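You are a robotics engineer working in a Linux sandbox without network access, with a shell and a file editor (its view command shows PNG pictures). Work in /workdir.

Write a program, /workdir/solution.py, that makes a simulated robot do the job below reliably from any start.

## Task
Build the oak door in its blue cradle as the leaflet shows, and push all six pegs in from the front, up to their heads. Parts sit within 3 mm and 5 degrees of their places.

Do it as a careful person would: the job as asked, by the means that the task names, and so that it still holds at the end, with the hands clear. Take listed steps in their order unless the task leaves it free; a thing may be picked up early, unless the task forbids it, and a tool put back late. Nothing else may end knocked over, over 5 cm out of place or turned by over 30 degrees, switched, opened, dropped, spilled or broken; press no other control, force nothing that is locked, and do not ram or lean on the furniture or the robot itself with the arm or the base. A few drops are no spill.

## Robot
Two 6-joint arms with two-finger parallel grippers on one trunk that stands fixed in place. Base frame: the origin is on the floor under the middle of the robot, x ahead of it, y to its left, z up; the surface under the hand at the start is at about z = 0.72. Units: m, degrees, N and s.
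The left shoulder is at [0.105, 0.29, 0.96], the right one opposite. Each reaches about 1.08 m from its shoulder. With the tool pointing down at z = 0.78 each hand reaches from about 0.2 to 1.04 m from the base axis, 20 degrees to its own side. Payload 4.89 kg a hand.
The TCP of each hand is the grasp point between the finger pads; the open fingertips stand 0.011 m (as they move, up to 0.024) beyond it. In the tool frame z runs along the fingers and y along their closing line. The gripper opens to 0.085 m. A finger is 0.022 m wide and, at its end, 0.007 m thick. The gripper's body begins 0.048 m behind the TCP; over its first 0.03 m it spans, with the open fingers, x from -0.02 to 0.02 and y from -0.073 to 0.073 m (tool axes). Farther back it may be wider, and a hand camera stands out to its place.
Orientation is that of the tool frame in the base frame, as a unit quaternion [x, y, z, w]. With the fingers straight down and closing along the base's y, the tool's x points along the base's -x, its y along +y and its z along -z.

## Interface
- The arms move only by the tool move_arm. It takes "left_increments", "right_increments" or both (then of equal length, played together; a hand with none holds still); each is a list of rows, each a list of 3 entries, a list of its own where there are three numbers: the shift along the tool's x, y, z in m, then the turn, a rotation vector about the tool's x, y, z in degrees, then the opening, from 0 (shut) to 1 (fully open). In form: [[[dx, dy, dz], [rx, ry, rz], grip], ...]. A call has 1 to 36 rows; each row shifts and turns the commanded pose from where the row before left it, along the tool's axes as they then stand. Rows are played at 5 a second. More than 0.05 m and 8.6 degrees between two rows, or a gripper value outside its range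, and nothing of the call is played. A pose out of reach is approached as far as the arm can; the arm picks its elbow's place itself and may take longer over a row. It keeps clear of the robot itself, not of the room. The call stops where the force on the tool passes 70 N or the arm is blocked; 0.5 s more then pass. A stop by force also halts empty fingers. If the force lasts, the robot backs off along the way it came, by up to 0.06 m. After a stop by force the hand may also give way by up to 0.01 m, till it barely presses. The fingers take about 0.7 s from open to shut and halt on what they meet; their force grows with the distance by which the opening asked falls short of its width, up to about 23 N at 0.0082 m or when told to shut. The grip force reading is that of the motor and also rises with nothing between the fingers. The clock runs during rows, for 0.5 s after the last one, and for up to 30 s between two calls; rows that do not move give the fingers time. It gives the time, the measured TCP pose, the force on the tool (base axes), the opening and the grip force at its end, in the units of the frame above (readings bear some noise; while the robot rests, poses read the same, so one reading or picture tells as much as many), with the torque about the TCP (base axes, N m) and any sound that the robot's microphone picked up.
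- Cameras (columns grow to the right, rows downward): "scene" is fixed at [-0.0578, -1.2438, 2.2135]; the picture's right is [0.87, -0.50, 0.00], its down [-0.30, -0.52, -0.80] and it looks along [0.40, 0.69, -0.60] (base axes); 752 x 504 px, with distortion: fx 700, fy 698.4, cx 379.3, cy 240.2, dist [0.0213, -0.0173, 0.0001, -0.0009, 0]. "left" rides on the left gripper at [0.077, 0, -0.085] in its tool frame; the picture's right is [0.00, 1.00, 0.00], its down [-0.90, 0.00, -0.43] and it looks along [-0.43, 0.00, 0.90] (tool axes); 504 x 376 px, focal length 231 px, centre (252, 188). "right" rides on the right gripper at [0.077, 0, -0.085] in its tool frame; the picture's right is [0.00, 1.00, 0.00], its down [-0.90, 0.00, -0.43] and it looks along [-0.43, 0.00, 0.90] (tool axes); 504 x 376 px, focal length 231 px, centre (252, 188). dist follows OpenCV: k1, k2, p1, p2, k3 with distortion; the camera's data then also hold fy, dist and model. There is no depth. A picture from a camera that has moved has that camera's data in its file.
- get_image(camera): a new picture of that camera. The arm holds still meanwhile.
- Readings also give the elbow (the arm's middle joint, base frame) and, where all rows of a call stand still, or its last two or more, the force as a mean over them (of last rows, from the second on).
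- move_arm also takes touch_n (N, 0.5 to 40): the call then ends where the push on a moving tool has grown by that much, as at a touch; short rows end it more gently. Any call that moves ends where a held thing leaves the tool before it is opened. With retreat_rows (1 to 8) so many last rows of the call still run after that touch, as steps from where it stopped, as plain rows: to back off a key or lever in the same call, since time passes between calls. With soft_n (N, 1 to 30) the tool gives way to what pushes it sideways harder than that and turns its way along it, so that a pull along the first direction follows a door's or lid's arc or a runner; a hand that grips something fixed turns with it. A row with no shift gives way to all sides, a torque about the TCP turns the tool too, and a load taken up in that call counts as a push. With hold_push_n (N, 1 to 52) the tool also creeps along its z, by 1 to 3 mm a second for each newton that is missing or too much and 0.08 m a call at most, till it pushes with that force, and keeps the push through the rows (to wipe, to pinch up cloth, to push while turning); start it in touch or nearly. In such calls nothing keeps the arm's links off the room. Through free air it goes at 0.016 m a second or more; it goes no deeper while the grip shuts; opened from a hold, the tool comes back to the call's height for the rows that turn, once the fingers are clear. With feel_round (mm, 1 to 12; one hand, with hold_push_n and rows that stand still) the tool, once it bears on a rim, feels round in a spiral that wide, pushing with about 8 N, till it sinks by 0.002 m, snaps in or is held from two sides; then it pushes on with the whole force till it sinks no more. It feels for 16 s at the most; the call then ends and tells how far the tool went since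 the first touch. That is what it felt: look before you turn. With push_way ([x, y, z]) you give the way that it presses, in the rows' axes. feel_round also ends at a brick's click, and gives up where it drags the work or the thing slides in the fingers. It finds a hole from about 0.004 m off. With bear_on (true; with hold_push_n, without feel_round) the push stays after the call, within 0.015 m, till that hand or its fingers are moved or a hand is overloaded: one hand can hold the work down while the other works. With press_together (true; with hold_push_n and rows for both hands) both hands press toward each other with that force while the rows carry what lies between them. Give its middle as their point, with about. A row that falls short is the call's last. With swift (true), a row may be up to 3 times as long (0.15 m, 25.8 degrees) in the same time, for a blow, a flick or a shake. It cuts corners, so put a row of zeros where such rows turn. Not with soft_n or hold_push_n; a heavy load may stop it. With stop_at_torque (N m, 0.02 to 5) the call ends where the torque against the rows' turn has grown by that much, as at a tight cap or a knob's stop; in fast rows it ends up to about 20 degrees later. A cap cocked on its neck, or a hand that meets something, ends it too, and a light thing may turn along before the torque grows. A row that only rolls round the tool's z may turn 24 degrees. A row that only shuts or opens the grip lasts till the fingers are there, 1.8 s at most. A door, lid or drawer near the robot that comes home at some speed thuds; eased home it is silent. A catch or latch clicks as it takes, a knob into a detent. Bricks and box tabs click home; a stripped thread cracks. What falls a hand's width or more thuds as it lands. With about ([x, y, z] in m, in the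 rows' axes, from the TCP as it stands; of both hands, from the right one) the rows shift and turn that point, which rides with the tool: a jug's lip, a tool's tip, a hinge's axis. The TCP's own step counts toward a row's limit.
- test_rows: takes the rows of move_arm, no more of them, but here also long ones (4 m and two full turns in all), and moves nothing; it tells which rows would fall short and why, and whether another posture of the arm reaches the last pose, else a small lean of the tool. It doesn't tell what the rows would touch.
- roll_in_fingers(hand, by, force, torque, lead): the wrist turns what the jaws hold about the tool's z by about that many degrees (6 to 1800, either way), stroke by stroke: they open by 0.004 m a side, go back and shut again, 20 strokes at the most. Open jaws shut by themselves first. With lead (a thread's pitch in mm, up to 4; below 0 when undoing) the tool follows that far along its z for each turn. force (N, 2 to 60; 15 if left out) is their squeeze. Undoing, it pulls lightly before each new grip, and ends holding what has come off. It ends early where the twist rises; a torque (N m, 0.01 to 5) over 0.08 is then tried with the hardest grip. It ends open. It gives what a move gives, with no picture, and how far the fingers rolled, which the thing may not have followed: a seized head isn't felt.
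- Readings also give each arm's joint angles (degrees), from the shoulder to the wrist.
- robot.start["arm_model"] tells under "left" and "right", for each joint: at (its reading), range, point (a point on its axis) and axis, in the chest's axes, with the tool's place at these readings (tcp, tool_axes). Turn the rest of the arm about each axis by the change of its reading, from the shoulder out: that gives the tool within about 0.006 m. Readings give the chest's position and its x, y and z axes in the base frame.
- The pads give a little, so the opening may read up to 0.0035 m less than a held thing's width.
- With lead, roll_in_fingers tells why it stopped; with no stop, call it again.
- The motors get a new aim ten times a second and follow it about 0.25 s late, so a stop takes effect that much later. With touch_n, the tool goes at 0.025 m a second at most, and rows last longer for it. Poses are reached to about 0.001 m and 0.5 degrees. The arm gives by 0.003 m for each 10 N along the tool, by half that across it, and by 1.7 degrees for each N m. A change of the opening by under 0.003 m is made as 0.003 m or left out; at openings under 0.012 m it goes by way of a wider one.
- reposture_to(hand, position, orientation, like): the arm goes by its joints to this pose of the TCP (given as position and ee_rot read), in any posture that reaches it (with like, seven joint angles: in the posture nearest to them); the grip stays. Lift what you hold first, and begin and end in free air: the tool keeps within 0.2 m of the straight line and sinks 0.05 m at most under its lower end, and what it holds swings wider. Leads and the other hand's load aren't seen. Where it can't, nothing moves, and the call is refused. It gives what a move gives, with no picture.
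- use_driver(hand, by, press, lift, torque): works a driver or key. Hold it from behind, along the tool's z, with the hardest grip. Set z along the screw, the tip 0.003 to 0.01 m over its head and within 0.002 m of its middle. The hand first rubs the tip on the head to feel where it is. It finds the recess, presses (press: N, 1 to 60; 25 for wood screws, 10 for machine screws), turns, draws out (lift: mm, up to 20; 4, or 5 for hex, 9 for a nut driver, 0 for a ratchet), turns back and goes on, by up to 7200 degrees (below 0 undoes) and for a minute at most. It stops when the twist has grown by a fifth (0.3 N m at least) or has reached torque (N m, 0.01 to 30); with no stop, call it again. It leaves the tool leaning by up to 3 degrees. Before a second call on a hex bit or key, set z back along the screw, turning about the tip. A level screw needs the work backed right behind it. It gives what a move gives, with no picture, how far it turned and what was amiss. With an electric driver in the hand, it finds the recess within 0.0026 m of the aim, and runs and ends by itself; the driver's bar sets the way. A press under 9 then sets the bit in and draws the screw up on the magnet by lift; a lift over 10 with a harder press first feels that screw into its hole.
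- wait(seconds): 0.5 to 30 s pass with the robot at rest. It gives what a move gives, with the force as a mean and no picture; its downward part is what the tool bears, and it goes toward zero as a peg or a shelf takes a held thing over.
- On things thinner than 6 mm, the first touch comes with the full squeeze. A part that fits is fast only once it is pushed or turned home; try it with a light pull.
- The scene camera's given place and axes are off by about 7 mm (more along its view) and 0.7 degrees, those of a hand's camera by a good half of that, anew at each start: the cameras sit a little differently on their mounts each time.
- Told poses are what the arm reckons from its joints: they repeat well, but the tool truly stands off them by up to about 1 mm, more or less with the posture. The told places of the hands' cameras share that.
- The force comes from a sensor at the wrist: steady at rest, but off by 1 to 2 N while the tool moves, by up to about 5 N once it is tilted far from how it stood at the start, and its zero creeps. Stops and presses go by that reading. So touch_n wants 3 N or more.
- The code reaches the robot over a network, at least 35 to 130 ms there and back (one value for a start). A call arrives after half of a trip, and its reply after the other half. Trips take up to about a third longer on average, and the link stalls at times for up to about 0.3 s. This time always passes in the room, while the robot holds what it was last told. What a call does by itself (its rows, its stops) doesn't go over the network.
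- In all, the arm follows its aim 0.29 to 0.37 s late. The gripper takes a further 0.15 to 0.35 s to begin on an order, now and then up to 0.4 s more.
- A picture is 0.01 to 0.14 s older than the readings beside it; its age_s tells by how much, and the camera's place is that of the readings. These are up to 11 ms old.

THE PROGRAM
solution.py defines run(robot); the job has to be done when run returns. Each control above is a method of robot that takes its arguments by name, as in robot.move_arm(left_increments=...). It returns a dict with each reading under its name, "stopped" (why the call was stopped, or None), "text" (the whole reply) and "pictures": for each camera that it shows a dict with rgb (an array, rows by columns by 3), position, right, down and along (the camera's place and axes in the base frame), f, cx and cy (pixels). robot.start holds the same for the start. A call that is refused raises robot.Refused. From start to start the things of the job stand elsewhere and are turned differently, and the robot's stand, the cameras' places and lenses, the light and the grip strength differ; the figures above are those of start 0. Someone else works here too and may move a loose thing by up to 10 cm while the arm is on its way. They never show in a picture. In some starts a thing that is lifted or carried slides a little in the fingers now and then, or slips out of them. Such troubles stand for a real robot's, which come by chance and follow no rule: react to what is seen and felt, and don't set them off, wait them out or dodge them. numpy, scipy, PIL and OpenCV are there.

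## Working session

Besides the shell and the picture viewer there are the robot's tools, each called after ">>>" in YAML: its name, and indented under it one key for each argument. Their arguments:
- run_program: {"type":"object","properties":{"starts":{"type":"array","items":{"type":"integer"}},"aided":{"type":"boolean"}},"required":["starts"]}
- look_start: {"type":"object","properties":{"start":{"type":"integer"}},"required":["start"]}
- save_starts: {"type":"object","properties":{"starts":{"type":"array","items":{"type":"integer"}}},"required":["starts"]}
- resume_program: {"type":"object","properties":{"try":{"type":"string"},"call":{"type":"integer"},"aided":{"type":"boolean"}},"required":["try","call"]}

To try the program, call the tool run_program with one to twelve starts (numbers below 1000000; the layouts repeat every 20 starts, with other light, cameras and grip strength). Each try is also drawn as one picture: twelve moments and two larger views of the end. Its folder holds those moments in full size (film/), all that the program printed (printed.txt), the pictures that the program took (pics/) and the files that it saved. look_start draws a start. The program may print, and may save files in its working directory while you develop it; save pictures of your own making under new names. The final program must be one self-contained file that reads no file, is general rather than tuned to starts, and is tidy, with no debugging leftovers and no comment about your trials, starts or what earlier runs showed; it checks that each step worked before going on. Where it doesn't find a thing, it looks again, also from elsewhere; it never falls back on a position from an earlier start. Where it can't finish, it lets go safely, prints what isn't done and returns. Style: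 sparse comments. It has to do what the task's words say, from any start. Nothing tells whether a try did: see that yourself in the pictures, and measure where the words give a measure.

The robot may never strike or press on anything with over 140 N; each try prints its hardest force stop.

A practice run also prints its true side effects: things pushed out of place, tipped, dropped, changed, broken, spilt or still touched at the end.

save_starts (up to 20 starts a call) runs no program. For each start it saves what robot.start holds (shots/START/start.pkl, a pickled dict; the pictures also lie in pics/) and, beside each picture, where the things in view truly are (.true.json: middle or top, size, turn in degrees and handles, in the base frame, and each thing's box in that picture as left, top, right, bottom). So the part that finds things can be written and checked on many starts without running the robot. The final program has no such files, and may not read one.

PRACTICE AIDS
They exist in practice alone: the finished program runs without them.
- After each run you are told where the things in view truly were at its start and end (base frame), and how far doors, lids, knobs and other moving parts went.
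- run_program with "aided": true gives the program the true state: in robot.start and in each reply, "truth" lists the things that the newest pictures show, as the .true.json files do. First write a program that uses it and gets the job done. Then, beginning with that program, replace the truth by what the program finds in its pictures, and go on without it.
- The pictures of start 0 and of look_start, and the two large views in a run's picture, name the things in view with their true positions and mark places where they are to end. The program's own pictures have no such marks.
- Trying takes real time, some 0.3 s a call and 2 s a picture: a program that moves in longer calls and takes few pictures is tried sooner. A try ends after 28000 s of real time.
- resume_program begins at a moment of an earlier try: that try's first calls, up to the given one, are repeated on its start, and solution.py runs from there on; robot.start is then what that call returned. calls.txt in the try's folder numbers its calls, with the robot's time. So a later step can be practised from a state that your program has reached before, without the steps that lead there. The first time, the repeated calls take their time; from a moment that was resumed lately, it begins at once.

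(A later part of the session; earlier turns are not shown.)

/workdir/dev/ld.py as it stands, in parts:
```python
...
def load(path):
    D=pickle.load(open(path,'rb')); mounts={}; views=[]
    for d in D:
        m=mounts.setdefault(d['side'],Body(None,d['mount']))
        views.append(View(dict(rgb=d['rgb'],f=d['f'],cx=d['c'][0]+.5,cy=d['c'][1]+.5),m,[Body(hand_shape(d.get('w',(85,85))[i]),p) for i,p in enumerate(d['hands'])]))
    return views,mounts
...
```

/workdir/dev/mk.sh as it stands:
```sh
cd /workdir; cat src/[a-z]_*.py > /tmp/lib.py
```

```bash
cd /workdir; grep -E "^==|^!!" runs/042_start187/log.txt | cut -c1-120; sh dev/mk.sh; cp /tmp/lib.py solution.py; cp solution.py /tmp/solution_v14.py; cp -r src /tmp/src_v14; python3 -m pyflakes solution.py 2>&1 | head; grep -n -E "open\(|pickle|truth|imwrite" solution.py; awk 'length>120' solution.py | wc -l; wc -l solution.py
```

```text
== take_stock real 246s
== free_up real 266s
== rake real 266s
== take_stock real 272s
== free_up real 358s
== tip_up real 358s
== hand_over real 374s
== pick panel right giver cost 0.4 w14 z [ 0.12  0.65 -0.75] cam [ 0.65 -0.63 -0.43] real 378s
== hand_over real 394s
== pick panel left giver cost 3.5 w14 z [-0.03 -0.57 -0.82] cam [-0.9  -0.34  0.27] real 396s
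== place right panel left z [ 0.   -0.21 -0.98] cam [-0.    0.98 -0.21]
== looks_seated real 425s
python3.13: No module named pyflakes
0
2013 solution.py
```

>>> run_program:
  starts: [200,201,202,203,204,205,206,207,208,209,210,211]
  aided: false

```text
start 200: the program ran to its end; ended at 776 s after 345 calls; force stops 0; side effects: none; picture: runs/043_start200/film.png
truly, at the start (base frame, m): grooved door stile middle [0.76, 0.354, 0.742], turned -92.0 degrees; grooved door stile middle [0.683, 0.317, 0.742], turned -91.0 degrees; end door rail middle [0.71, 0.64, 0.823], turned -90.0 degrees; centre door rail middle [0.91, 0.64, 0.823], turned -90.0 degrees; end door rail middle [0.81, 0.64, 0.823], turned -90.0 degrees; raised door panel middle [0.84, 0.03, 0.798], turned -90.0 degrees; raised door panel middle [0.92, 0.03, 0.798], turned -90.0 degrees; square headed peg middle [0.741, 0.115, 0.753], turned -90.0 degrees; square headed peg middle [0.741, 0.077, 0.753], turned -90.0 degrees; square headed peg middle [0.741, 0.039, 0.753], turned -90.0 degrees; square headed peg middle [0.741, 0.001, 0.753], turned -90.0 degrees; square headed peg middle [0.741, -0.037, 0.753], turned -90.0 degrees; square headed peg middle [0.741, -0.075, 0.753], turned -90.0 degrees
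truly, at the end (base frame, m): grooved door stile middle [0.89, 0.35, 0.792], turned -90.0 degrees; grooved door stile middle [0.89, 0.35, 0.967], turned 90.0 degrees; end door rail middle [0.89, 0.508, 0.88], turned -90.0 degrees; centre door rail middle [0.89, 0.35, 0.88], turned -90.0 degrees; end door rail middle [0.89, 0.193, 0.88], turned 90.0 degrees; raised door panel middle [0.89, 0.43, 0.879], turned 90.0 degrees; raised door panel middle [0.89, 0.271, 0.879], turned -90.0 degrees; square headed peg middle [0.882, 0.508, 0.798], turned -90.0 degrees; square headed peg middle [0.882, 0.35, 0.798], turned -90.0 degrees; square headed peg middle [0.882, 0.193, 0.798], turned -90.0 degrees; square headed peg middle [0.882, 0.508, 0.962], turned -88.0 degrees; square headed peg middle [0.882, 0.35, 0.962], turned -89.0 degrees; square headed peg middle [0.882, 0.193, 0.962], turned -90.0 degrees
The door is built and all six pegs are in.

start 201: the program ran to its end; ended at 840 s after 368 calls; force stops 0; side effects: none; picture: runs/043_start201/film.png
truly, at the start (base frame, m): grooved door stile middle [0.738, 0.156, 0.742], turned -104.0 degrees; grooved door stile middle [0.619, 0.093, 0.742], turned -101.0 degrees; end door rail middle [0.66, 0.39, 0.823], turned -90.0 degrees; centre door rail middle [0.86, 0.39, 0.823], turned -90.0 degrees; end door rail middle [0.76, 0.39, 0.823], turned -90.0 degrees; raised door panel middle [0.79, -0.22, 0.798], turned -90.0 degrees; raised door panel middle [0.87, -0.22, 0.798], turned -90.0 degrees; square headed peg middle [0.691, -0.135, 0.753], turned -90.0 degrees; square headed peg middle [0.691, -0.173, 0.753], turned -90.0 degrees; square headed peg middle [0.691, -0.211,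 0.753], turned -90.0 degrees; square headed peg middle [0.691, -0.249, 0.753], turned -90.0 degrees; square headed peg middle [0.691, -0.287, 0.753], turned -90.0 degrees; square headed peg middle [0.691, -0.325, 0.753], turned -90.0 degrees
truly, at the end (base frame, m): grooved door stile middle [0.84, 0.1, 0.792], turned -90.0 degrees; grooved door stile middle [0.84, 0.1, 0.967], turned 90.0 degrees; end door rail middle [0.84, 0.258, 0.88], turned -90.0 degrees; centre door rail middle [0.84, 0.1, 0.88], turned -90.0 degrees; end door rail middle [0.84, -0.058, 0.88], turned 90.0 degrees; raised door panel middle [0.84, 0.178, 0.879], turned -90.0 degrees; raised door panel middle [0.84, 0.02, 0.879], turned -90.0 degrees; square headed peg middle [0.832, 0.258, 0.798], turned -90.0 degrees; square headed peg middle [0.832, 0.1, 0.798], turned -90.0 degrees; square headed peg middle [0.832, -0.057, 0.798], turned -90.0 degrees; square headed peg middle [0.831, 0.258, 0.962], turned -91.0 degrees; square headed peg middle [0.832, 0.1, 0.962], turned -90.0 degrees; square headed peg middle [0.832, -0.058, 0.962], turned -90.0 degrees
The door is built and all six pegs are in.

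start 202: the program ran to its end; ended at 765 s after 334 calls; force stops 0; side effects: none; picture: runs/043_start202/film.png
truly, at the start (base frame, m): grooved door stile middle [0.716, 0.345, 0.742], turned -97.0 degrees; grooved door stile middle [0.625, 0.341, 0.742], turned -100.0 degrees; end door rail middle [0.66, 0.59, 0.823], turned -90.0 degrees; centre door rail middle [0.86, 0.59, 0.823], turned -90.0 degrees; end door rail middle [0.76, 0.59, 0.823], turned -90.0 degrees; raised door panel middle [0.79, -0.02, 0.798], turned -90.0 degrees; raised door panel middle [0.87, -0.02, 0.798], turned -90.0 degrees; square headed peg middle [0.691, 0.065, 0.753], turned -90.0 degrees; square headed peg middle [0.691, 0.027, 0.753], turned -90.0 degrees; square headed peg middle [0.691, -0.011, 0.753], turned -90.0 degrees; square headed peg middle [0.691, -0.049, 0.753], turned -90.0 degrees; square headed peg middle [0.691, -0.087, 0.753], turned -90.0 degrees; square headed peg middle [0.691, -0.125, 0.753], turned -90.0 degrees
truly, at the end (base frame, m): grooved door stile middle [0.84, 0.3, 0.792], turned -90.0 degrees; grooved door stile middle [0.84, 0.3, 0.967], turned -90.0 degrees; end door rail middle [0.84, 0.458, 0.88], turned -90.0 degrees; centre door rail middle [0.84, 0.3, 0.88], turned -90.0 degrees; end door rail middle [0.84, 0.142, 0.88], turned 90.0 degrees; raised door panel middle [0.84, 0.38, 0.879], turned -90.0 degrees; raised door panel middle [0.84, 0.22, 0.879], turned -90.0 degrees; square headed peg middle [0.832, 0.457, 0.798], turned -90.0 degrees; square headed peg middle [0.832, 0.3, 0.798], turned -91.0 degrees; square headed peg middle [0.832, 0.142, 0.798], turned -89.0 degrees; square headed peg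 middle [0.831, 0.458, 0.962], turned -90.0 degrees; square headed peg middle [0.832, 0.3, 0.962], turned -91.0 degrees; square headed peg middle [0.832, 0.142, 0.962], turned -90.0 degrees
The door is built and all six pegs are in.

start 203: the program ran to its end; ended at 1032 s after 450 calls; force stops 0; side effects: none; picture: runs/043_start203/film.png
truly, at the start (base frame, m): grooved door stile middle [0.799, 0.225, 0.742], turned -98.0 degrees; grooved door stile middle [0.707, 0.282, 0.742], turned -89.0 degrees; end door rail middle [0.71, 0.54, 0.823], turned -90.0 degrees; centre door rail middle [0.91, 0.54, 0.823], turned -90.0 degrees; end door rail middle [0.81, 0.54, 0.823], turned -90.0 degrees; raised door panel middle [0.84, -0.07, 0.798], turned -90.0 degrees; raised door panel middle [0.92, -0.07, 0.798], turned -90.0 degrees; square headed peg middle [0.741, 0.015, 0.753], turned -90.0 degrees; square headed peg middle [0.741, -0.023, 0.753], turned -90.0 degrees; square headed peg middle [0.741, -0.061, 0.753], turned -90.0 degrees; square headed peg middle [0.741, -0.099, 0.753], turned -90.0 degrees; square headed peg middle [0.741, -0.137, 0.753], turned -90.0 degrees; square headed peg middle [0.741, -0.175, 0.753], turned -90.0 degrees
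truly, at the end (base frame, m): grooved door stile middle [0.89, 0.25, 0.792], turned -90.0 degrees; grooved door stile middle [0.89, 0.25, 0.967], turned 90.0 degrees; end door rail middle [0.89, 0.407, 0.88], turned -90.0 degrees; centre door rail middle [0.89, 0.249, 0.88], turned -90.0 degrees; end door rail middle [0.89, 0.093, 0.88], turned 90.0 degrees; raised door panel middle [0.89, 0.328, 0.879], turned -90.0 degrees; raised door panel middle [0.89, 0.171, 0.879], turned -90.0 degrees; square headed peg middle [0.882, 0.407, 0.798], turned -90.0 degrees; square headed peg middle [0.882, 0.25, 0.798], turned -90.0 degrees; square headed peg middle [0.882, 0.092, 0.798], turned -90.0 degrees; square headed peg middle [0.882, 0.407, 0.962], turned -89.0 degrees; square headed peg middle [0.882, 0.25, 0.962], turned -90.0 degrees; square headed peg middle [0.882, 0.092, 0.962], turned -143.0 degrees
The door is built and all six pegs are in.

start 204: the program ran to its end; ended at 1101 s after 501 calls; force stops 0; side effects: none; picture: runs/043_start204/film.png
truly, at the start (base frame, m): grooved door stile middle [0.767, -0.119, 0.742], turned -91.0 degrees; grooved door stile middle [0.677, -0.142, 0.742], turned -85.0 degrees; end door rail middle [0.71, 0.14, 0.823], turned -90.0 degrees; centre door rail middle [0.91, 0.14, 0.823], turned -90.0 degrees; end door rail middle [0.81, 0.14, 0.823], turned -90.0 degrees; raised door panel middle [0.84, -0.47, 0.798], turned -90.0 degrees; raised door panel middle [0.92, -0.47, 0.798], turned -90.0 degrees; square headed peg middle [0.741, -0.385, 0.753], turned -90.0 degrees; square headed peg middle [0.741, -0.423, 0.753], turned -90.0 degrees; square headed peg middle [0.741, -0.461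, 0.753], turned -90.0 degrees; square headed peg middle [0.741, -0.499, 0.753], turned -90.0 degrees; square headed peg middle [0.741, -0.537, 0.753], turned -90.0 degrees; square headed peg middle [0.741, -0.575, 0.753], turned -90.0 degrees
truly, at the end (base frame, m): grooved door stile middle [0.89, -0.15, 0.792], turned 90.0 degrees; grooved door stile middle [0.89, -0.15, 0.967], turned -90.0 degrees; end door rail middle [0.89, 0.008, 0.88], turned -90.0 degrees; centre door rail middle [0.89, -0.15, 0.88], turned -90.0 degrees; end door rail middle [0.89, -0.307, 0.88], turned 90.0 degrees; raised door panel middle [0.89, -0.07, 0.879], turned 90.0 degrees; raised door panel middle [0.89, -0.228, 0.879], turned 90.0 degrees; square headed peg middle [0.882, 0.007, 0.798], turned -88.0 degrees; square headed peg middle [0.882, -0.15, 0.798], turned -90.0 degrees; square headed peg middle [0.882, -0.308, 0.798], turned -90.0 degrees; square headed peg middle [0.882, 0.008, 0.962], turned -89.0 degrees; square headed peg middle [0.882, -0.149, 0.962], turned 89.0 degrees; square headed peg middle [0.882, -0.307, 0.962], turned -90.0 degrees
The door is built and all six pegs are in.

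start 205: the program ran to its end; ended at 901 s after 393 calls; force stops 0; side effects: none; picture: runs/043_start205/film.png
truly, at the start (base frame, m): grooved door stile middle [0.617, 0.467, 0.742], turned -91.0 degrees; grooved door stile middle [0.525, 0.415, 0.742], turned -75.0 degrees; end door rail middle [0.56, 0.69, 0.823], turned -90.0 degrees; centre door rail middle [0.76, 0.69, 0.823], turned -90.0 degrees; end door rail middle [0.66, 0.69, 0.823], turned -90.0 degrees; raised door panel middle [0.69, 0.08, 0.798], turned -90.0 degrees; raised door panel middle [0.77, 0.08, 0.798], turned -90.0 degrees; square headed peg middle [0.591, 0.165, 0.753], turned -90.0 degrees; square headed peg middle [0.591, 0.127, 0.753], turned -90.0 degrees; square headed peg middle [0.591, 0.089, 0.753], turned -90.0 degrees; square headed peg middle [0.591, 0.051, 0.753], turned -90.0 degrees; square headed peg middle [0.591, 0.013, 0.753], turned -90.0 degrees; square headed peg middle [0.591, -0.025, 0.753], turned -90.0 degrees
truly, at the end (base frame, m): grooved door stile middle [0.74, 0.4, 0.792], turned -90.0 degrees; grooved door stile middle [0.74, 0.4, 0.967], turned -90.0 degrees; end door rail middle [0.74, 0.558, 0.88], turned -90.0 degrees; centre door rail middle [0.74, 0.4, 0.88], turned -90.0 degrees; end door rail middle [0.74, 0.243, 0.88], turned 90.0 degrees; raised door panel middle [0.74, 0.48, 0.879], turned -90.0 degrees; raised door panel middle [0.74, 0.32, 0.879], turned -90.0 degrees; square headed peg middle [0.732, 0.557, 0.798], turned -90.0 degrees; square headed peg middle [0.732, 0.399, 0.798], turned -90.0 degrees; square headed peg middle [0.732, 0.242, 0.798], turned -90.0 degrees; square headed peg middle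 [0.731, 0.558, 0.962], turned -90.0 degrees; square headed peg middle [0.732, 0.399, 0.962], turned -90.0 degrees; square headed peg middle [0.732, 0.242, 0.962], turned -90.0 degrees
The door is built and all six pegs are in.

start 206: the program ran to its end; ended at 797 s after 355 calls; force stops 0; side effects: none; picture: runs/043_start206/film.png
truly, at the start (base frame, m): grooved door stile middle [0.774, 0.196, 0.742], turned -93.0 degrees; grooved door stile middle [0.605, 0.212, 0.742], turned -95.0 degrees; end door rail middle [0.66, 0.49, 0.823], turned -90.0 degrees; centre door rail middle [0.86, 0.49, 0.823], turned -90.0 degrees; end door rail middle [0.76, 0.49, 0.823], turned -90.0 degrees; raised door panel middle [0.79, -0.12, 0.798], turned -90.0 degrees; raised door panel middle [0.87, -0.12, 0.798], turned -90.0 degrees; square headed peg middle [0.691, -0.035, 0.753], turned -90.0 degrees; square headed peg middle [0.691, -0.073, 0.753], turned -90.0 degrees; square headed peg middle [0.691, -0.111, 0.753], turned -90.0 degrees; square headed peg middle [0.691, -0.149, 0.753], turned -90.0 degrees; square headed peg middle [0.691, -0.187, 0.753], turned -90.0 degrees; square headed peg middle [0.691, -0.225, 0.753], turned -90.0 degrees
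truly, at the end (base frame, m): grooved door stile middle [0.84, 0.201, 0.792], turned -90.0 degrees; grooved door stile middle [0.84, 0.201, 0.967], turned -90.0 degrees; end door rail middle [0.84, 0.358, 0.88], turned -90.0 degrees; centre door rail middle [0.84, 0.201, 0.88], turned -90.0 degrees; end door rail middle [0.84, 0.043, 0.88], turned 90.0 degrees; raised door panel middle [0.84, 0.28, 0.879], turned -90.0 degrees; raised door panel middle [0.84, 0.123, 0.879], turned -90.0 degrees; square headed peg middle [0.832, 0.358, 0.798], turned -91.0 degrees; square headed peg middle [0.832, 0.2, 0.798], turned -90.0 degrees; square headed peg middle [0.832, 0.043, 0.798], turned -91.0 degrees; square headed peg middle [0.832, 0.359, 0.962], turned -91.0 degrees; square headed peg middle [0.832, 0.201, 0.962], turned -89.0 degrees; square headed peg middle [0.832, 0.043, 0.962], turned -90.0 degrees
The door is built and all six pegs are in.

start 207: the program ran to its end; ended at 804 s after 344 calls; force stops 0; side effects: none; picture: runs/043_start207/film.png
truly, at the start (base frame, m): grooved door stile middle [0.78, 0.378, 0.742], turned -96.0 degrees; grooved door stile middle [0.705, 0.324, 0.742], turned -93.0 degrees; end door rail middle [0.71, 0.64, 0.823], turned -90.0 degrees; centre door rail middle [0.91, 0.64, 0.823], turned -90.0 degrees; end door rail middle [0.81, 0.64, 0.823], turned -90.0 degrees; raised door panel middle [0.84, 0.03, 0.798], turned -90.0 degrees; raised door panel middle [0.92, 0.03, 0.798], turned -90.0 degrees; square headed peg middle [0.741, 0.115, 0.753], turned -90.0 degrees; square headed peg middle [0.741, 0.077, 0.753], turned -90.0 degrees; square headed peg middle [0.741, 0.039, 0.753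], turned -90.0 degrees; square headed peg middle [0.741, 0.001, 0.753], turned -90.0 degrees; square headed peg middle [0.741, -0.037, 0.753], turned -90.0 degrees; square headed peg middle [0.741, -0.075, 0.753], turned -90.0 degrees
truly, at the end (base frame, m): grooved door stile middle [0.89, 0.351, 0.792], turned -90.0 degrees; grooved door stile middle [0.89, 0.35, 0.967], turned 90.0 degrees; end door rail middle [0.89, 0.508, 0.88], turned -90.0 degrees; centre door rail middle [0.89, 0.35, 0.88], turned -90.0 degrees; end door rail middle [0.89, 0.193, 0.88], turned 90.0 degrees; raised door panel middle [0.89, 0.43, 0.879], turned 90.0 degrees; raised door panel middle [0.89, 0.271, 0.879], turned -90.0 degrees; square headed peg middle [0.882, 0.508, 0.798], turned -90.0 degrees; square headed peg middle [0.882, 0.35, 0.798], turned -90.0 degrees; square headed peg middle [0.882, 0.193, 0.798], turned -90.0 degrees; square headed peg middle [0.882, 0.508, 0.962], turned -91.0 degrees; square headed peg middle [0.882, 0.351, 0.962], turned -90.0 degrees; square headed peg middle [0.882, 0.193, 0.962], turned -90.0 degrees
The door is built and all six pegs are in.

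start 208: the program ran to its end; ended at 908 s after 391 calls; force stops 0; side effects: none; picture: runs/043_start208/film.png
truly, at the start (base frame, m): grooved door stile middle [0.769, 0.382, 0.742], turned -87.0 degrees; grooved door stile middle [0.655, 0.363, 0.742], turned -84.0 degrees; end door rail middle [0.71, 0.64, 0.823], turned -90.0 degrees; centre door rail middle [0.91, 0.64, 0.823], turned -90.0 degrees; end door rail middle [0.81, 0.64, 0.823], turned -90.0 degrees; raised door panel middle [0.84, 0.03, 0.798], turned -90.0 degrees; raised door panel middle [0.92, 0.03, 0.798], turned -90.0 degrees; square headed peg middle [0.741, 0.115, 0.753], turned -90.0 degrees; square headed peg middle [0.741, 0.077, 0.753], turned -90.0 degrees; square headed peg middle [0.741, 0.039, 0.753], turned -90.0 degrees; square headed peg middle [0.741, 0.001, 0.753], turned -90.0 degrees; square headed peg middle [0.741, -0.037, 0.753], turned -90.0 degrees; square headed peg middle [0.741, -0.075, 0.753], turned -90.0 degrees
truly, at the end (base frame, m): grooved door stile middle [0.89, 0.351, 0.792], turned -90.0 degrees; grooved door stile middle [0.89, 0.351, 0.967], turned -90.0 degrees; end door rail middle [0.89, 0.509, 0.88], turned -90.0 degrees; centre door rail middle [0.89, 0.351, 0.88], turned -90.0 degrees; end door rail middle [0.89, 0.193, 0.88], turned 90.0 degrees; raised door panel middle [0.89, 0.431, 0.879], turned 90.0 degrees; raised door panel middle [0.89, 0.271, 0.879], turned -90.0 degrees; square headed peg middle [0.882, 0.508, 0.798], turned -90.0 degrees; square headed peg middle [0.882, 0.351, 0.798], turned -91.0 degrees; square headed peg middle [0.882, 0.194, 0.798], turned -90.0 degrees; square headed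 peg middle [0.882, 0.508, 0.962], turned -89.0 degrees; square headed peg middle [0.882, 0.35, 0.962], turned -89.0 degrees; square headed peg middle [0.882, 0.194, 0.962], turned -90.0 degrees
The door is built and all six pegs are in.

start 209: the program ran to its end; ended at 871 s after 393 calls; force stops 0; side effects: none; picture: runs/043_start209/film.png
truly, at the start (base frame, m): grooved door stile middle [0.789, 0.35, 0.742], turned -98.0 degrees; grooved door stile middle [0.661, 0.373, 0.742], turned -93.0 degrees; end door rail middle [0.71, 0.64, 0.823], turned -90.0 degrees; centre door rail middle [0.91, 0.64, 0.823], turned -90.0 degrees; end door rail middle [0.81, 0.64, 0.823], turned -90.0 degrees; raised door panel middle [0.84, 0.03, 0.798], turned -90.0 degrees; raised door panel middle [0.92, 0.03, 0.798], turned -90.0 degrees; square headed peg middle [0.741, 0.115, 0.753], turned -90.0 degrees; square headed peg middle [0.741, 0.077, 0.753], turned -90.0 degrees; square headed peg middle [0.741, 0.039, 0.753], turned -90.0 degrees; square headed peg middle [0.741, 0.001, 0.753], turned -90.0 degrees; square headed peg middle [0.741, -0.037, 0.753], turned -90.0 degrees; square headed peg middle [0.741, -0.075, 0.753], turned -90.0 degrees
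truly, at the end (base frame, m): grooved door stile middle [0.89, 0.35, 0.792], turned -90.0 degrees; grooved door stile middle [0.89, 0.35, 0.967], turned -90.0 degrees; end door rail middle [0.89, 0.508, 0.88], turned -90.0 degrees; centre door rail middle [0.89, 0.35, 0.88], turned -90.0 degrees; end door rail middle [0.89, 0.192, 0.88], turned 90.0 degrees; raised door panel middle [0.89, 0.428, 0.879], turned -90.0 degrees; raised door panel middle [0.89, 0.27, 0.879], turned -90.0 degrees; square headed peg middle [0.882, 0.508, 0.798], turned -90.0 degrees; square headed peg middle [0.882, 0.35, 0.798], turned -90.0 degrees; square headed peg middle [0.882, 0.193, 0.798], turned -91.0 degrees; square headed peg middle [0.882, 0.508, 0.962], turned -90.0 degrees; square headed peg middle [0.882, 0.351, 0.962], turned -91.0 degrees; square headed peg middle [0.882, 0.192, 0.962], turned -90.0 degrees
The door is built and all six pegs are in.

start 210: the program ran to its end; ended at 781 s after 354 calls; force stops 0; side effects: none; picture: runs/043_start210/film.png
truly, at the start (base frame, m): grooved door stile middle [0.738, 0.177, 0.742], turned -78.0 degrees; grooved door stile middle [0.62, 0.151, 0.742], turned -92.0 degrees; end door rail middle [0.66, 0.49, 0.823], turned -90.0 degrees; centre door rail middle [0.86, 0.49, 0.823], turned -90.0 degrees; end door rail middle [0.76, 0.49, 0.823], turned -90.0 degrees; raised door panel middle [0.79, -0.12, 0.798], turned -90.0 degrees; raised door panel middle [0.87, -0.12, 0.798], turned -90.0 degrees; square headed peg middle [0.691, -0.035, 0.753], turned -90.0 degrees; square headed peg middle [0.691, -0.073, 0.753], turned -90.0 degrees; square headed peg middle [0.691, -0.111,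 0.753], turned -90.0 degrees; square headed peg middle [0.691, -0.149, 0.753], turned -90.0 degrees; square headed peg middle [0.691, -0.187, 0.753], turned -90.0 degrees; square headed peg middle [0.691, -0.225, 0.753], turned -90.0 degrees
truly, at the end (base frame, m): grooved door stile middle [0.84, 0.201, 0.792], turned -90.0 degrees; grooved door stile middle [0.84, 0.2, 0.967], turned -90.0 degrees; end door rail middle [0.84, 0.358, 0.88], turned -90.0 degrees; centre door rail middle [0.84, 0.201, 0.88], turned -90.0 degrees; end door rail middle [0.84, 0.043, 0.88], turned 90.0 degrees; raised door panel middle [0.84, 0.278, 0.879], turned -90.0 degrees; raised door panel middle [0.84, 0.121, 0.879], turned -90.0 degrees; square headed peg middle [0.832, 0.358, 0.798], turned -89.0 degrees; square headed peg middle [0.832, 0.201, 0.798], turned -90.0 degrees; square headed peg middle [0.832, 0.043, 0.798], turned -90.0 degrees; square headed peg middle [0.832, 0.358, 0.962], turned -92.0 degrees; square headed peg middle [0.832, 0.2, 0.962], turned -89.0 degrees; square headed peg middle [0.832, 0.043, 0.962], turned -90.0 degrees
The door is built and all six pegs are in.

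start 211: the program ran to its end; ended at 772 s after 337 calls; force stops 0; side effects: none; picture: runs/043_start211/film.png
truly, at the start (base frame, m): grooved door stile middle [0.748, 0.276, 0.742], turned -100.0 degrees; grooved door stile middle [0.625, 0.219, 0.742], turned -84.0 degrees; end door rail middle [0.66, 0.59, 0.823], turned -90.0 degrees; centre door rail middle [0.86, 0.59, 0.823], turned -90.0 degrees; end door rail middle [0.76, 0.59, 0.823], turned -90.0 degrees; raised door panel middle [0.79, -0.02, 0.798], turned -90.0 degrees; raised door panel middle [0.87, -0.02, 0.798], turned -90.0 degrees; square headed peg middle [0.691, 0.065, 0.753], turned -90.0 degrees; square headed peg middle [0.691, 0.027, 0.753], turned -90.0 degrees; square headed peg middle [0.691, -0.011, 0.753], turned -90.0 degrees; square headed peg middle [0.691, -0.049, 0.753], turned -90.0 degrees; square headed peg middle [0.691, -0.087, 0.753], turned -90.0 degrees; square headed peg middle [0.691, -0.125, 0.753], turned -90.0 degrees
truly, at the end (base frame, m): grooved door stile middle [0.84, 0.3, 0.792], turned -90.0 degrees; grooved door stile middle [0.84, 0.3, 0.967], turned -90.0 degrees; end door rail middle [0.84, 0.458, 0.88], turned -90.0 degrees; centre door rail middle [0.84, 0.301, 0.88], turned -90.0 degrees; end door rail middle [0.84, 0.142, 0.88], turned 90.0 degrees; raised door panel middle [0.84, 0.38, 0.879], turned -90.0 degrees; raised door panel middle [0.84, 0.22, 0.879], turned -90.0 degrees; square headed peg middle [0.832, 0.301, 0.798], turned -91.0 degrees; square headed peg middle [0.832, 0.143, 0.798], turned -90.0 degrees; square headed peg middle [0.832, 0.457, 0.962], turned -89.0 degrees; square headed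 peg middle [0.832, 0.3, 0.962], turned -91.0 degrees; square headed peg middle [0.832, 0.143, 0.962], turned -90.0 degrees
The door is built and all six pegs are in.
```

```bash
cd /workdir; grep -c wait runs/043_*/calls.txt; for k in 203 204; do echo $k; grep -n -B2 -A1 wait runs/043_start$k/calls.txt | cut -c1-220; ls runs/043_start$k/pics | tail -8; done; cat runs/043_*/printed.txt | sort | uniq -c; grep -n -A12 "^PEG\b\|^PEG =" src/*.py | head -40; grep -n -A8 "^SYMMETRY" src/*.py
```

```text
runs/043_start200/calls.txt:0
runs/043_start201/calls.txt:0
runs/043_start202/calls.txt:0
runs/043_start203/calls.txt:2
runs/043_start204/calls.txt:3
runs/043_start205/calls.txt:1
runs/043_start206/calls.txt:0
runs/043_start207/calls.txt:0
runs/043_start208/calls.txt:1
runs/043_start209/calls.txt:1
runs/043_start210/calls.txt:0
runs/043_start211/calls.txt:0
203
346-346 799.2 s move_arm
347-347 801.6 s move_arm
348:348 803.7 s wait
349-349 806.1 s move_arm
--
390-390 899.9 s move_arm
391-391 902.0 s move_arm
392:392 904.0 s wait
393-393 906.7 s move_arm
478_right.json
478_right.png
481_left.json
481_left.png
487_left.json
487_left.png
490_left.json
490_left.png
204
202-202 457.8 s move_arm
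203-203 460.3 s move_arm
204:204 462.3 s wait
205-205 464.6 s move_arm
--
249-249 569.8 s move_arm
250-250 572.5 s move_arm
251:251 574.6 s wait
252-252 576.9 s move_arm
--
417-417 923.7 s move_arm
418-418 925.8 s move_arm
419:419 927.9 s wait
420-420 930.2 s move_arm
519_right.json
519_right.png
532_right.json
532_right.png
539_right.json
539_right.png
542_right.json
542_right.png
     12 The door is built and all six pegs are in.
src/a_shapes.py:225:PEG = peg_shape()
src/a_shapes.py-226-PEG_HEAD = Shape([box((-19.5, -2.5), 5, 5)], piece=5)
src/a_shapes.py-227-PLATE = Shape([box(45, 215, (0, 14))])
src/a_shapes.py-228-
src/a_shapes.py-229-# What holds a part before it is picked, in that part's frame.
src/a_shapes.py-230-RAIL_RACK = Shape([box((4.5 * s, 20 * s), 38, (-103, -65)) for s in SIDES], edged=0)
src/a_shapes.py-231-PANEL_RACK = Shape([box((4.5 * s, 14 * s), 72, (-78, -55)) for s in SIDES], edged=0)
src/a_shapes.py-232-PEG_BLOCK = Shape([box((-2.5, 22), 20, (-33, 12))], edged=0)
src/a_shapes.py-233-
src/a_shapes.py-234-TABLE = Shape([box(900, 900, (-100, 0))], edged=0)
src/a_shapes.py-235-LEAFLET = Shape([box((x, 500), (-900, 60), (0, z)) for x, z in ((85, 80), (110, 160), (145, 290))], edged=0)
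src/a_shapes.py-236-UNSEEN = Shape([box(900, 900, (0, 215))], edged=0)
src/a_shapes.py-237-
src/a_shapes.py:240:SYMMETRY = {STILE: [np.eye(4), HALF_TURNS[2]], END_RAIL: [np.eye(4), HALF_TURNS[1]],
src/a_shapes.py-241-            CENTRE_RAIL: [np.eye(4)] + HALF_TURNS, PANEL: [np.eye(4)] + HALF_TURNS,
src/a_shapes.py-242-            PEG: [turn(X, a) for a in (0, 90, 180, 270)]}
src/a_shapes.py-243-
src/a_shapes.py-244-# The mouths of holes and grooves, each with the way from its middle to its rim.
src/a_shapes.py-245-GROOVES = [[((0, 22.5 * s, z), 7.6 * X) for z in range(-50, 51, 20)] for s in SIDES]
src/a_shapes.py-246-HOLLOWS = {END_RAIL: GROOVES[0], CENTRE_RAIL: GROOVES[0] + GROOVES[1],
src/a_shapes.py-247-           STILE: [((11 * s, y, 5.5), 9 * Y) for s in SIDES for y in JOINTS]
src/a_shapes.py-248-           + [((0, y, 22.5), 7.6 * X) for y in range(-150, 151, 60)]}
```

View /workdir/runs/043_start203/film.png

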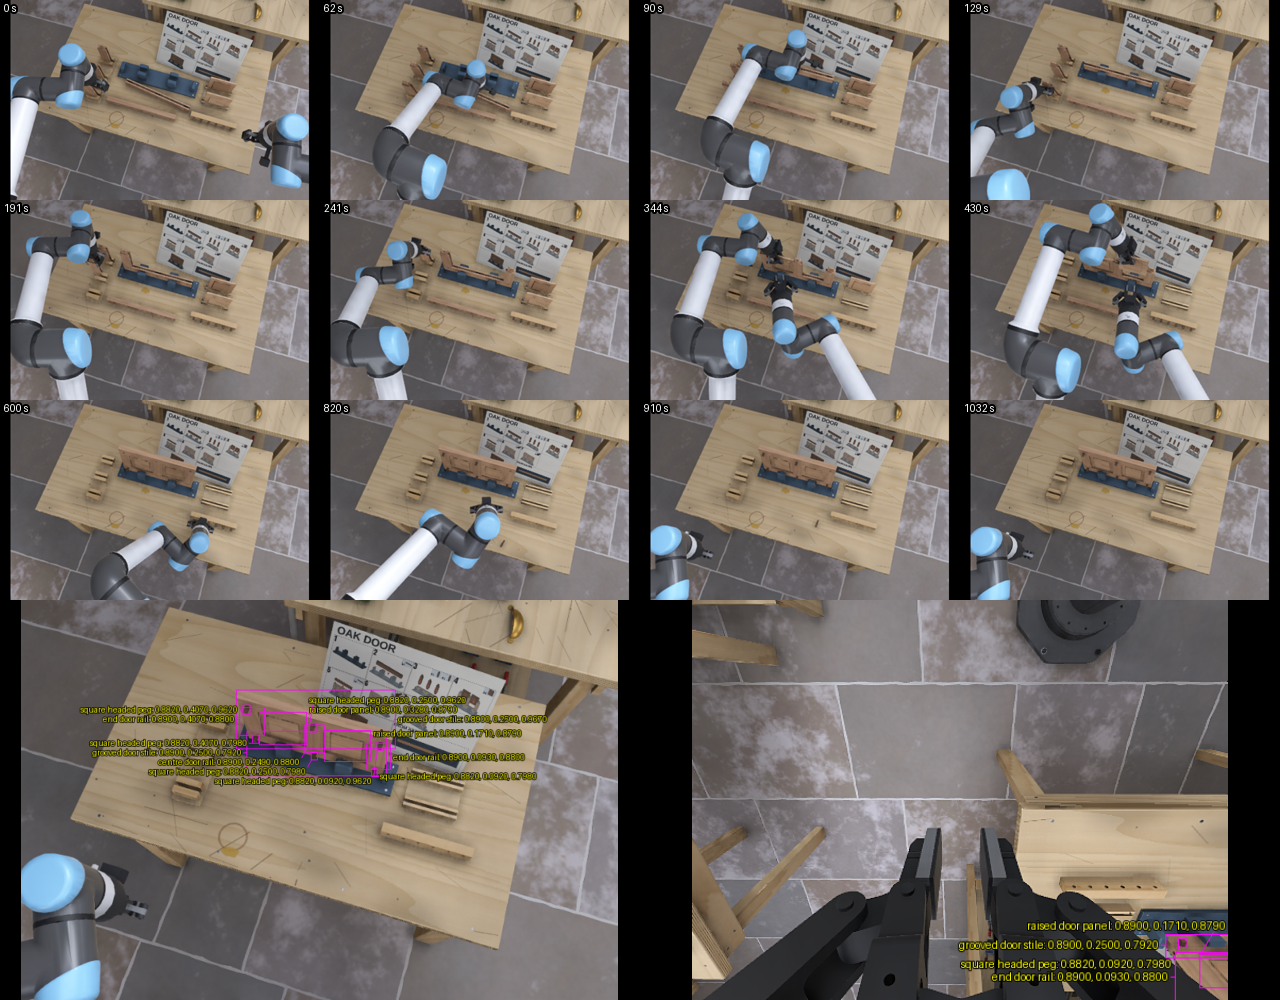

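```bash
cd /workdir; ls runs/043_start203/film; tail -22 runs/043_start203/calls.txt | tr '\n' ';'; echo; ls runs/043_start203/pics/*.png | tail -12; python3 - <<'E'
import json,glob,cv2,numpy as np
for k,P in ((203,(0.871,0.092,0.962)),(204,(0.871,-0.149,0.962))):
    rows=[]
    for f in sorted(glob.glob(f'/workdir/runs/043_start{k}/pics/*.json'))[-8:]+sorted(glob.glob(f'/workdir/runs/043_start{k}/film/*.json')):
        d=json.load(open(f))
        if 'position' not in d: print(f,list(d)[:10]); continue
        v=np.array(P)-d['position']; z=v@d['along']
        print(k,f.split('/')[-2:], round(z,3), np.round([d['cx']+d['f']*(v@d['right'])/z,d['cy']+d['f']*(v@d['down'])/z]))
E
```

```text
00_0s.png
01_62s.png
02_90s.png
03_129s.png
04_191s.png
05_241s.png
06_344s.png
07_430s.png
08_600s.png
09_820s.png
10_910s.png
11_1032s.png
429 986.1 s move_arm;430 986.2 s get_image;431 987.8 s move_arm;432 990.3 s move_arm;433 992.5 s move_arm;434 995.5 s move_arm;435 997.2 s move_arm;436 997.3 s get_image;437 1000.5 s move_arm;438 1002.3 s move_arm;439 1002.4 s get_image;440 1003.9 s move_arm;441 1006.0 s move_arm;442 1010.2 s move_arm;443 1011.9 s move_arm;444 1014.7 s move_arm;445 1017.5 s move_arm;446 1019.5 s move_arm;447 1023.2 s move_arm;448 1025.5 s move_arm;449 1027.7 s move_arm;450 1032.2 s move_arm;
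runs/043_start203/pics/459_right.png
runs/043_start203/pics/461_right.png
runs/043_start203/pics/463_right.png
runs/043_start203/pics/465_right.png
runs/043_start203/pics/467_right.png
runs/043_start203/pics/471_left.png
runs/043_start203/pics/473_left.png
runs/043_start203/pics/476_right.png
runs/043_start203/pics/478_right.png
runs/043_start203/pics/481_left.png
runs/043_start203/pics/487_left.png
runs/043_start203/pics/490_left.png
203 ['pics', '467_right.json'] 0.399 [371. 291.]
203 ['pics', '471_left.json'] 0.147 [516. 451.]
203 ['pics', '473_left.json'] 0.247 [222. 408.]
203 ['pics', '476_right.json'] 0.147 [-16. 455.]
203 ['pics', '478_right.json'] 0.242 [284. 410.]
203 ['pics', '481_left.json'] 0.178 [275. 591.]
203 ['pics', '487_left.json'] 0.135 [251. 704.]
203 ['pics', '490_left.json'] 0.165 [251. 254.]
204 ['pics', '505_right.json'] 0.255 [150. 411.]
204 ['pics', '507_right.json'] 0.212 [442. 421.]
204 ['pics', '509_right.json'] 0.171 [ 47. 598.]
204 ['pics', '516_right.json'] 0.134 [250. 705.]
204 ['pics', '519_right.json'] 0.165 [254. 254.]
204 ['pics', '532_right.json'] 0.171 [825. 545.]
204 ['pics', '539_right.json'] 0.13 [530. 736.]
204 ['pics', '542_right.json'] 0.163 [476. 263.]
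```

```bash
cd /workdir; python3 - <<'E'
import json,glob,cv2,numpy as np
P=(0.821,0.458,0.798); out=[]
for f in sorted(glob.glob('/workdir/runs/043_start211/pics/*.json'))[-14:]:
    d=json.load(open(f)); v=np.array(P)-d['position']; z=v@d['along']
    u=np.round([d['cx']+d['f']*(v@d['right'])/z,d['cy']+d['f']*(v@d['down'])/z]).astype(int)
    if z>0 and 0<u[0]<504 and 0<u[1]<376:
        im=cv2.imread(f[:-4]+'png'); cv2.circle(im,tuple(map(int,u)),18,(0,255,0),1); im=cv2.rotate(im,cv2.ROTATE_180); cv2.putText(im,f.split('/')[-1],(5,20),0,.6,(0,255,255),1); out.append(im); print(f,u,round(z,2))
cv2.imwrite('v/chk211.png',np.hstack(out[-2:]))
E
cat > solution.py <<'E'
def run(robot):
    robot.move_arm(left_increments=[[[0,0,0],[0,0,0],0.6]]*3)
    robot.get_image(camera="left")
E
```

```text
/workdir/runs/043_start211/pics/271_left.json [411 365] 0.23
/workdir/runs/043_start211/pics/274_left.json [475 262] 0.16
/workdir/runs/043_start211/pics/318_left.json [254 363] 0.24
/workdir/runs/043_start211/pics/321_left.json [253 123] 0.26
/workdir/runs/043_start211/pics/342_left.json [408 365] 0.23
/workdir/runs/043_start211/pics/345_left.json [394 115] 0.26
```

View /workdir/v/chk211.png

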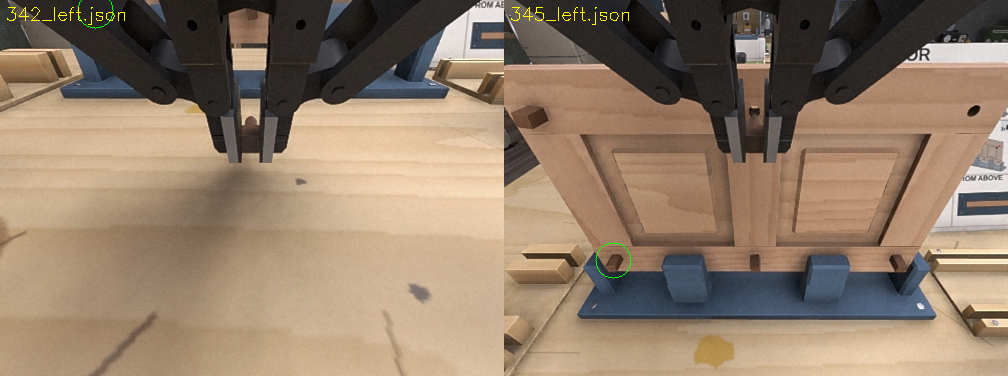

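>>> resume_program:
  try: "043_start203"
  call: 449
  aided: false

```text
start 203: the program ran to its end; ended at 1030 s after 2 calls; force stops 0; side effects: none; picture: runs/044_start203/film.png
truly, at the start (base frame, m): grooved door stile middle [0.799, 0.225, 0.742], turned -98.0 degrees; grooved door stile middle [0.707, 0.282, 0.742], turned -89.0 degrees; end door rail middle [0.71, 0.54, 0.823], turned -90.0 degrees; centre door rail middle [0.91, 0.54, 0.823], turned -90.0 degrees; end door rail middle [0.81, 0.54, 0.823], turned -90.0 degrees; raised door panel middle [0.84, -0.07, 0.798], turned -90.0 degrees; raised door panel middle [0.92, -0.07, 0.798], turned -90.0 degrees; square headed peg middle [0.741, 0.015, 0.753], turned -90.0 degrees; square headed peg middle [0.741, -0.023, 0.753], turned -90.0 degrees; square headed peg middle [0.741, -0.061, 0.753], turned -90.0 degrees; square headed peg middle [0.741, -0.099, 0.753], turned -90.0 degrees; square headed peg middle [0.741, -0.137, 0.753], turned -90.0 degrees; square headed peg middle [0.741, -0.175, 0.753], turned -90.0 degrees
truly, at the end (base frame, m): grooved door stile middle [0.89, 0.25, 0.792], turned -90.0 degrees; grooved door stile middle [0.89, 0.25, 0.967], turned 90.0 degrees; end door rail middle [0.89, 0.407, 0.88], turned -90.0 degrees; centre door rail middle [0.89, 0.249, 0.88], turned -90.0 degrees; end door rail middle [0.89, 0.093, 0.88], turned 90.0 degrees; raised door panel middle [0.89, 0.328, 0.879], turned -90.0 degrees; raised door panel middle [0.89, 0.171, 0.879], turned -90.0 degrees; square headed peg middle [0.882, 0.407, 0.798], turned -90.0 degrees; square headed peg middle [0.882, 0.25, 0.798], turned -90.0 degrees; square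 headed peg middle [0.882, 0.092, 0.798], turned -90.0 degrees; square headed peg middle [0.882, 0.407, 0.962], turned -89.0 degrees; square headed peg middle [0.882, 0.25, 0.962], turned -90.0 degrees; square headed peg middle [0.882, 0.092, 0.962], turned -143.0 degrees; door leaflet middle [1.064, 0.075, 0.853], turned -96.0 degrees
```

```bash
cd /workdir; cp /tmp/solution_v14.py solution.py; cmp solution.py runs/043_start203/solution.py && echo restored; ls -d runs/04*_start203; ls runs/044_start203/pics
```

```text
restored
runs/043_start203
runs/044_start203
504_left.json
504_left.png
```

```bash
cd /workdir; python3 - <<'E'
import cv2
im=cv2.rotate(cv2.imread('runs/044_start203/pics/504_left.png'),cv2.ROTATE_180)
cv2.imwrite('v/chk203.png',cv2.resize(im,None,fx=2,fy=2,interpolation=cv2.INTER_CUBIC))
E
grep -n -B8 -A6 "robot.wait" solution.py
```

```text
687-        return stopped
688-
689-    def mind_load(self, report):
690-        """A part that slips may be caught again by a thinner end as the fingers close."""
691-        if not self.load:
692-            return
693-        slipped = f"{self.side} hand" in report and "left the tool" in report
694-        if slipped:
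695:            self.read(self.robot.wait(seconds=1.5))
696-        self.load.pose = self.pose @ self.hold
697-        if self.width < 4:
698-            self.load.pose, self.load = NOWHERE, None
699-            raise Trouble("the part slipped out of the fingers")
700-        if slipped:
701-            raise Trouble("the part slipped in the fingers")
```

View /workdir/v/chk203.png

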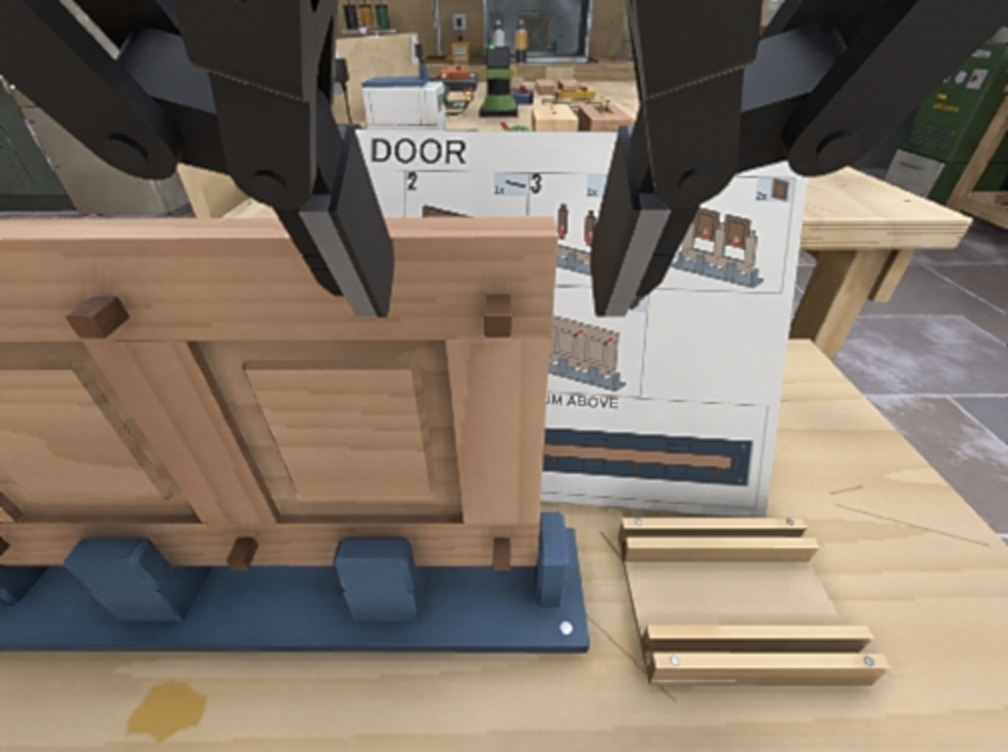

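```bash
cd /workdir; cmp solution.py /tmp/solution_v14.py && echo same; head -22 solution.py; grep -n "#" solution.py | grep -v -- "-----" | cut -c1-170; grep -n "print(" solution.py
```

```text
same
"""Builds the oak door in its cradle. Lengths are in mm and angles in degrees."""
import itertools
from collections import namedtuple
from contextlib import suppress
from functools import cached_property, lru_cache

import cv2
import numpy as np
from scipy.linalg import block_diag
from scipy.ndimage import gaussian_filter1d
from scipy.sparse.csgraph import dijkstra
from scipy.spatial import ConvexHull
from scipy.spatial.distance import cdist
from scipy.spatial.transform import Rotation

X, Y, Z = np.eye(3)
inv = np.linalg.inv
norm = np.linalg.norm


class Trouble(Exception):
    """A step did not work out."""
104:        # A line along a turned surface shows only where the eye grazes it.
181:# In every part's frame x runs through the door, y along it and z up; a peg points along x.
229:# What holds a part before it is picked, in that part's frame.
244:# The mouths of holes and grooves, each with the way from its middle to its rim.
768:            # The rows are relative, so the robot's aim drifts away from the one kept here.
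1110:# Grips with which a part goes to its seat, for a part that faces as the door does.
1198:# How each kind of part is laid out: variants (shape, resting pose), yaws, search reach.
1208:# Each hand's views of the table: the point looked at, heading, dip and distance.
1896:        # Each stop leaves the hand where the chamfers have steered it, so a new push goes on from there.
1916:            # The fingertips' round corners sink in a little.
2010:        print("Stopped:", trouble)
2013:    print("Not done: " + ", ".join(left) if left else "The door is built and all six pegs are in.")
```

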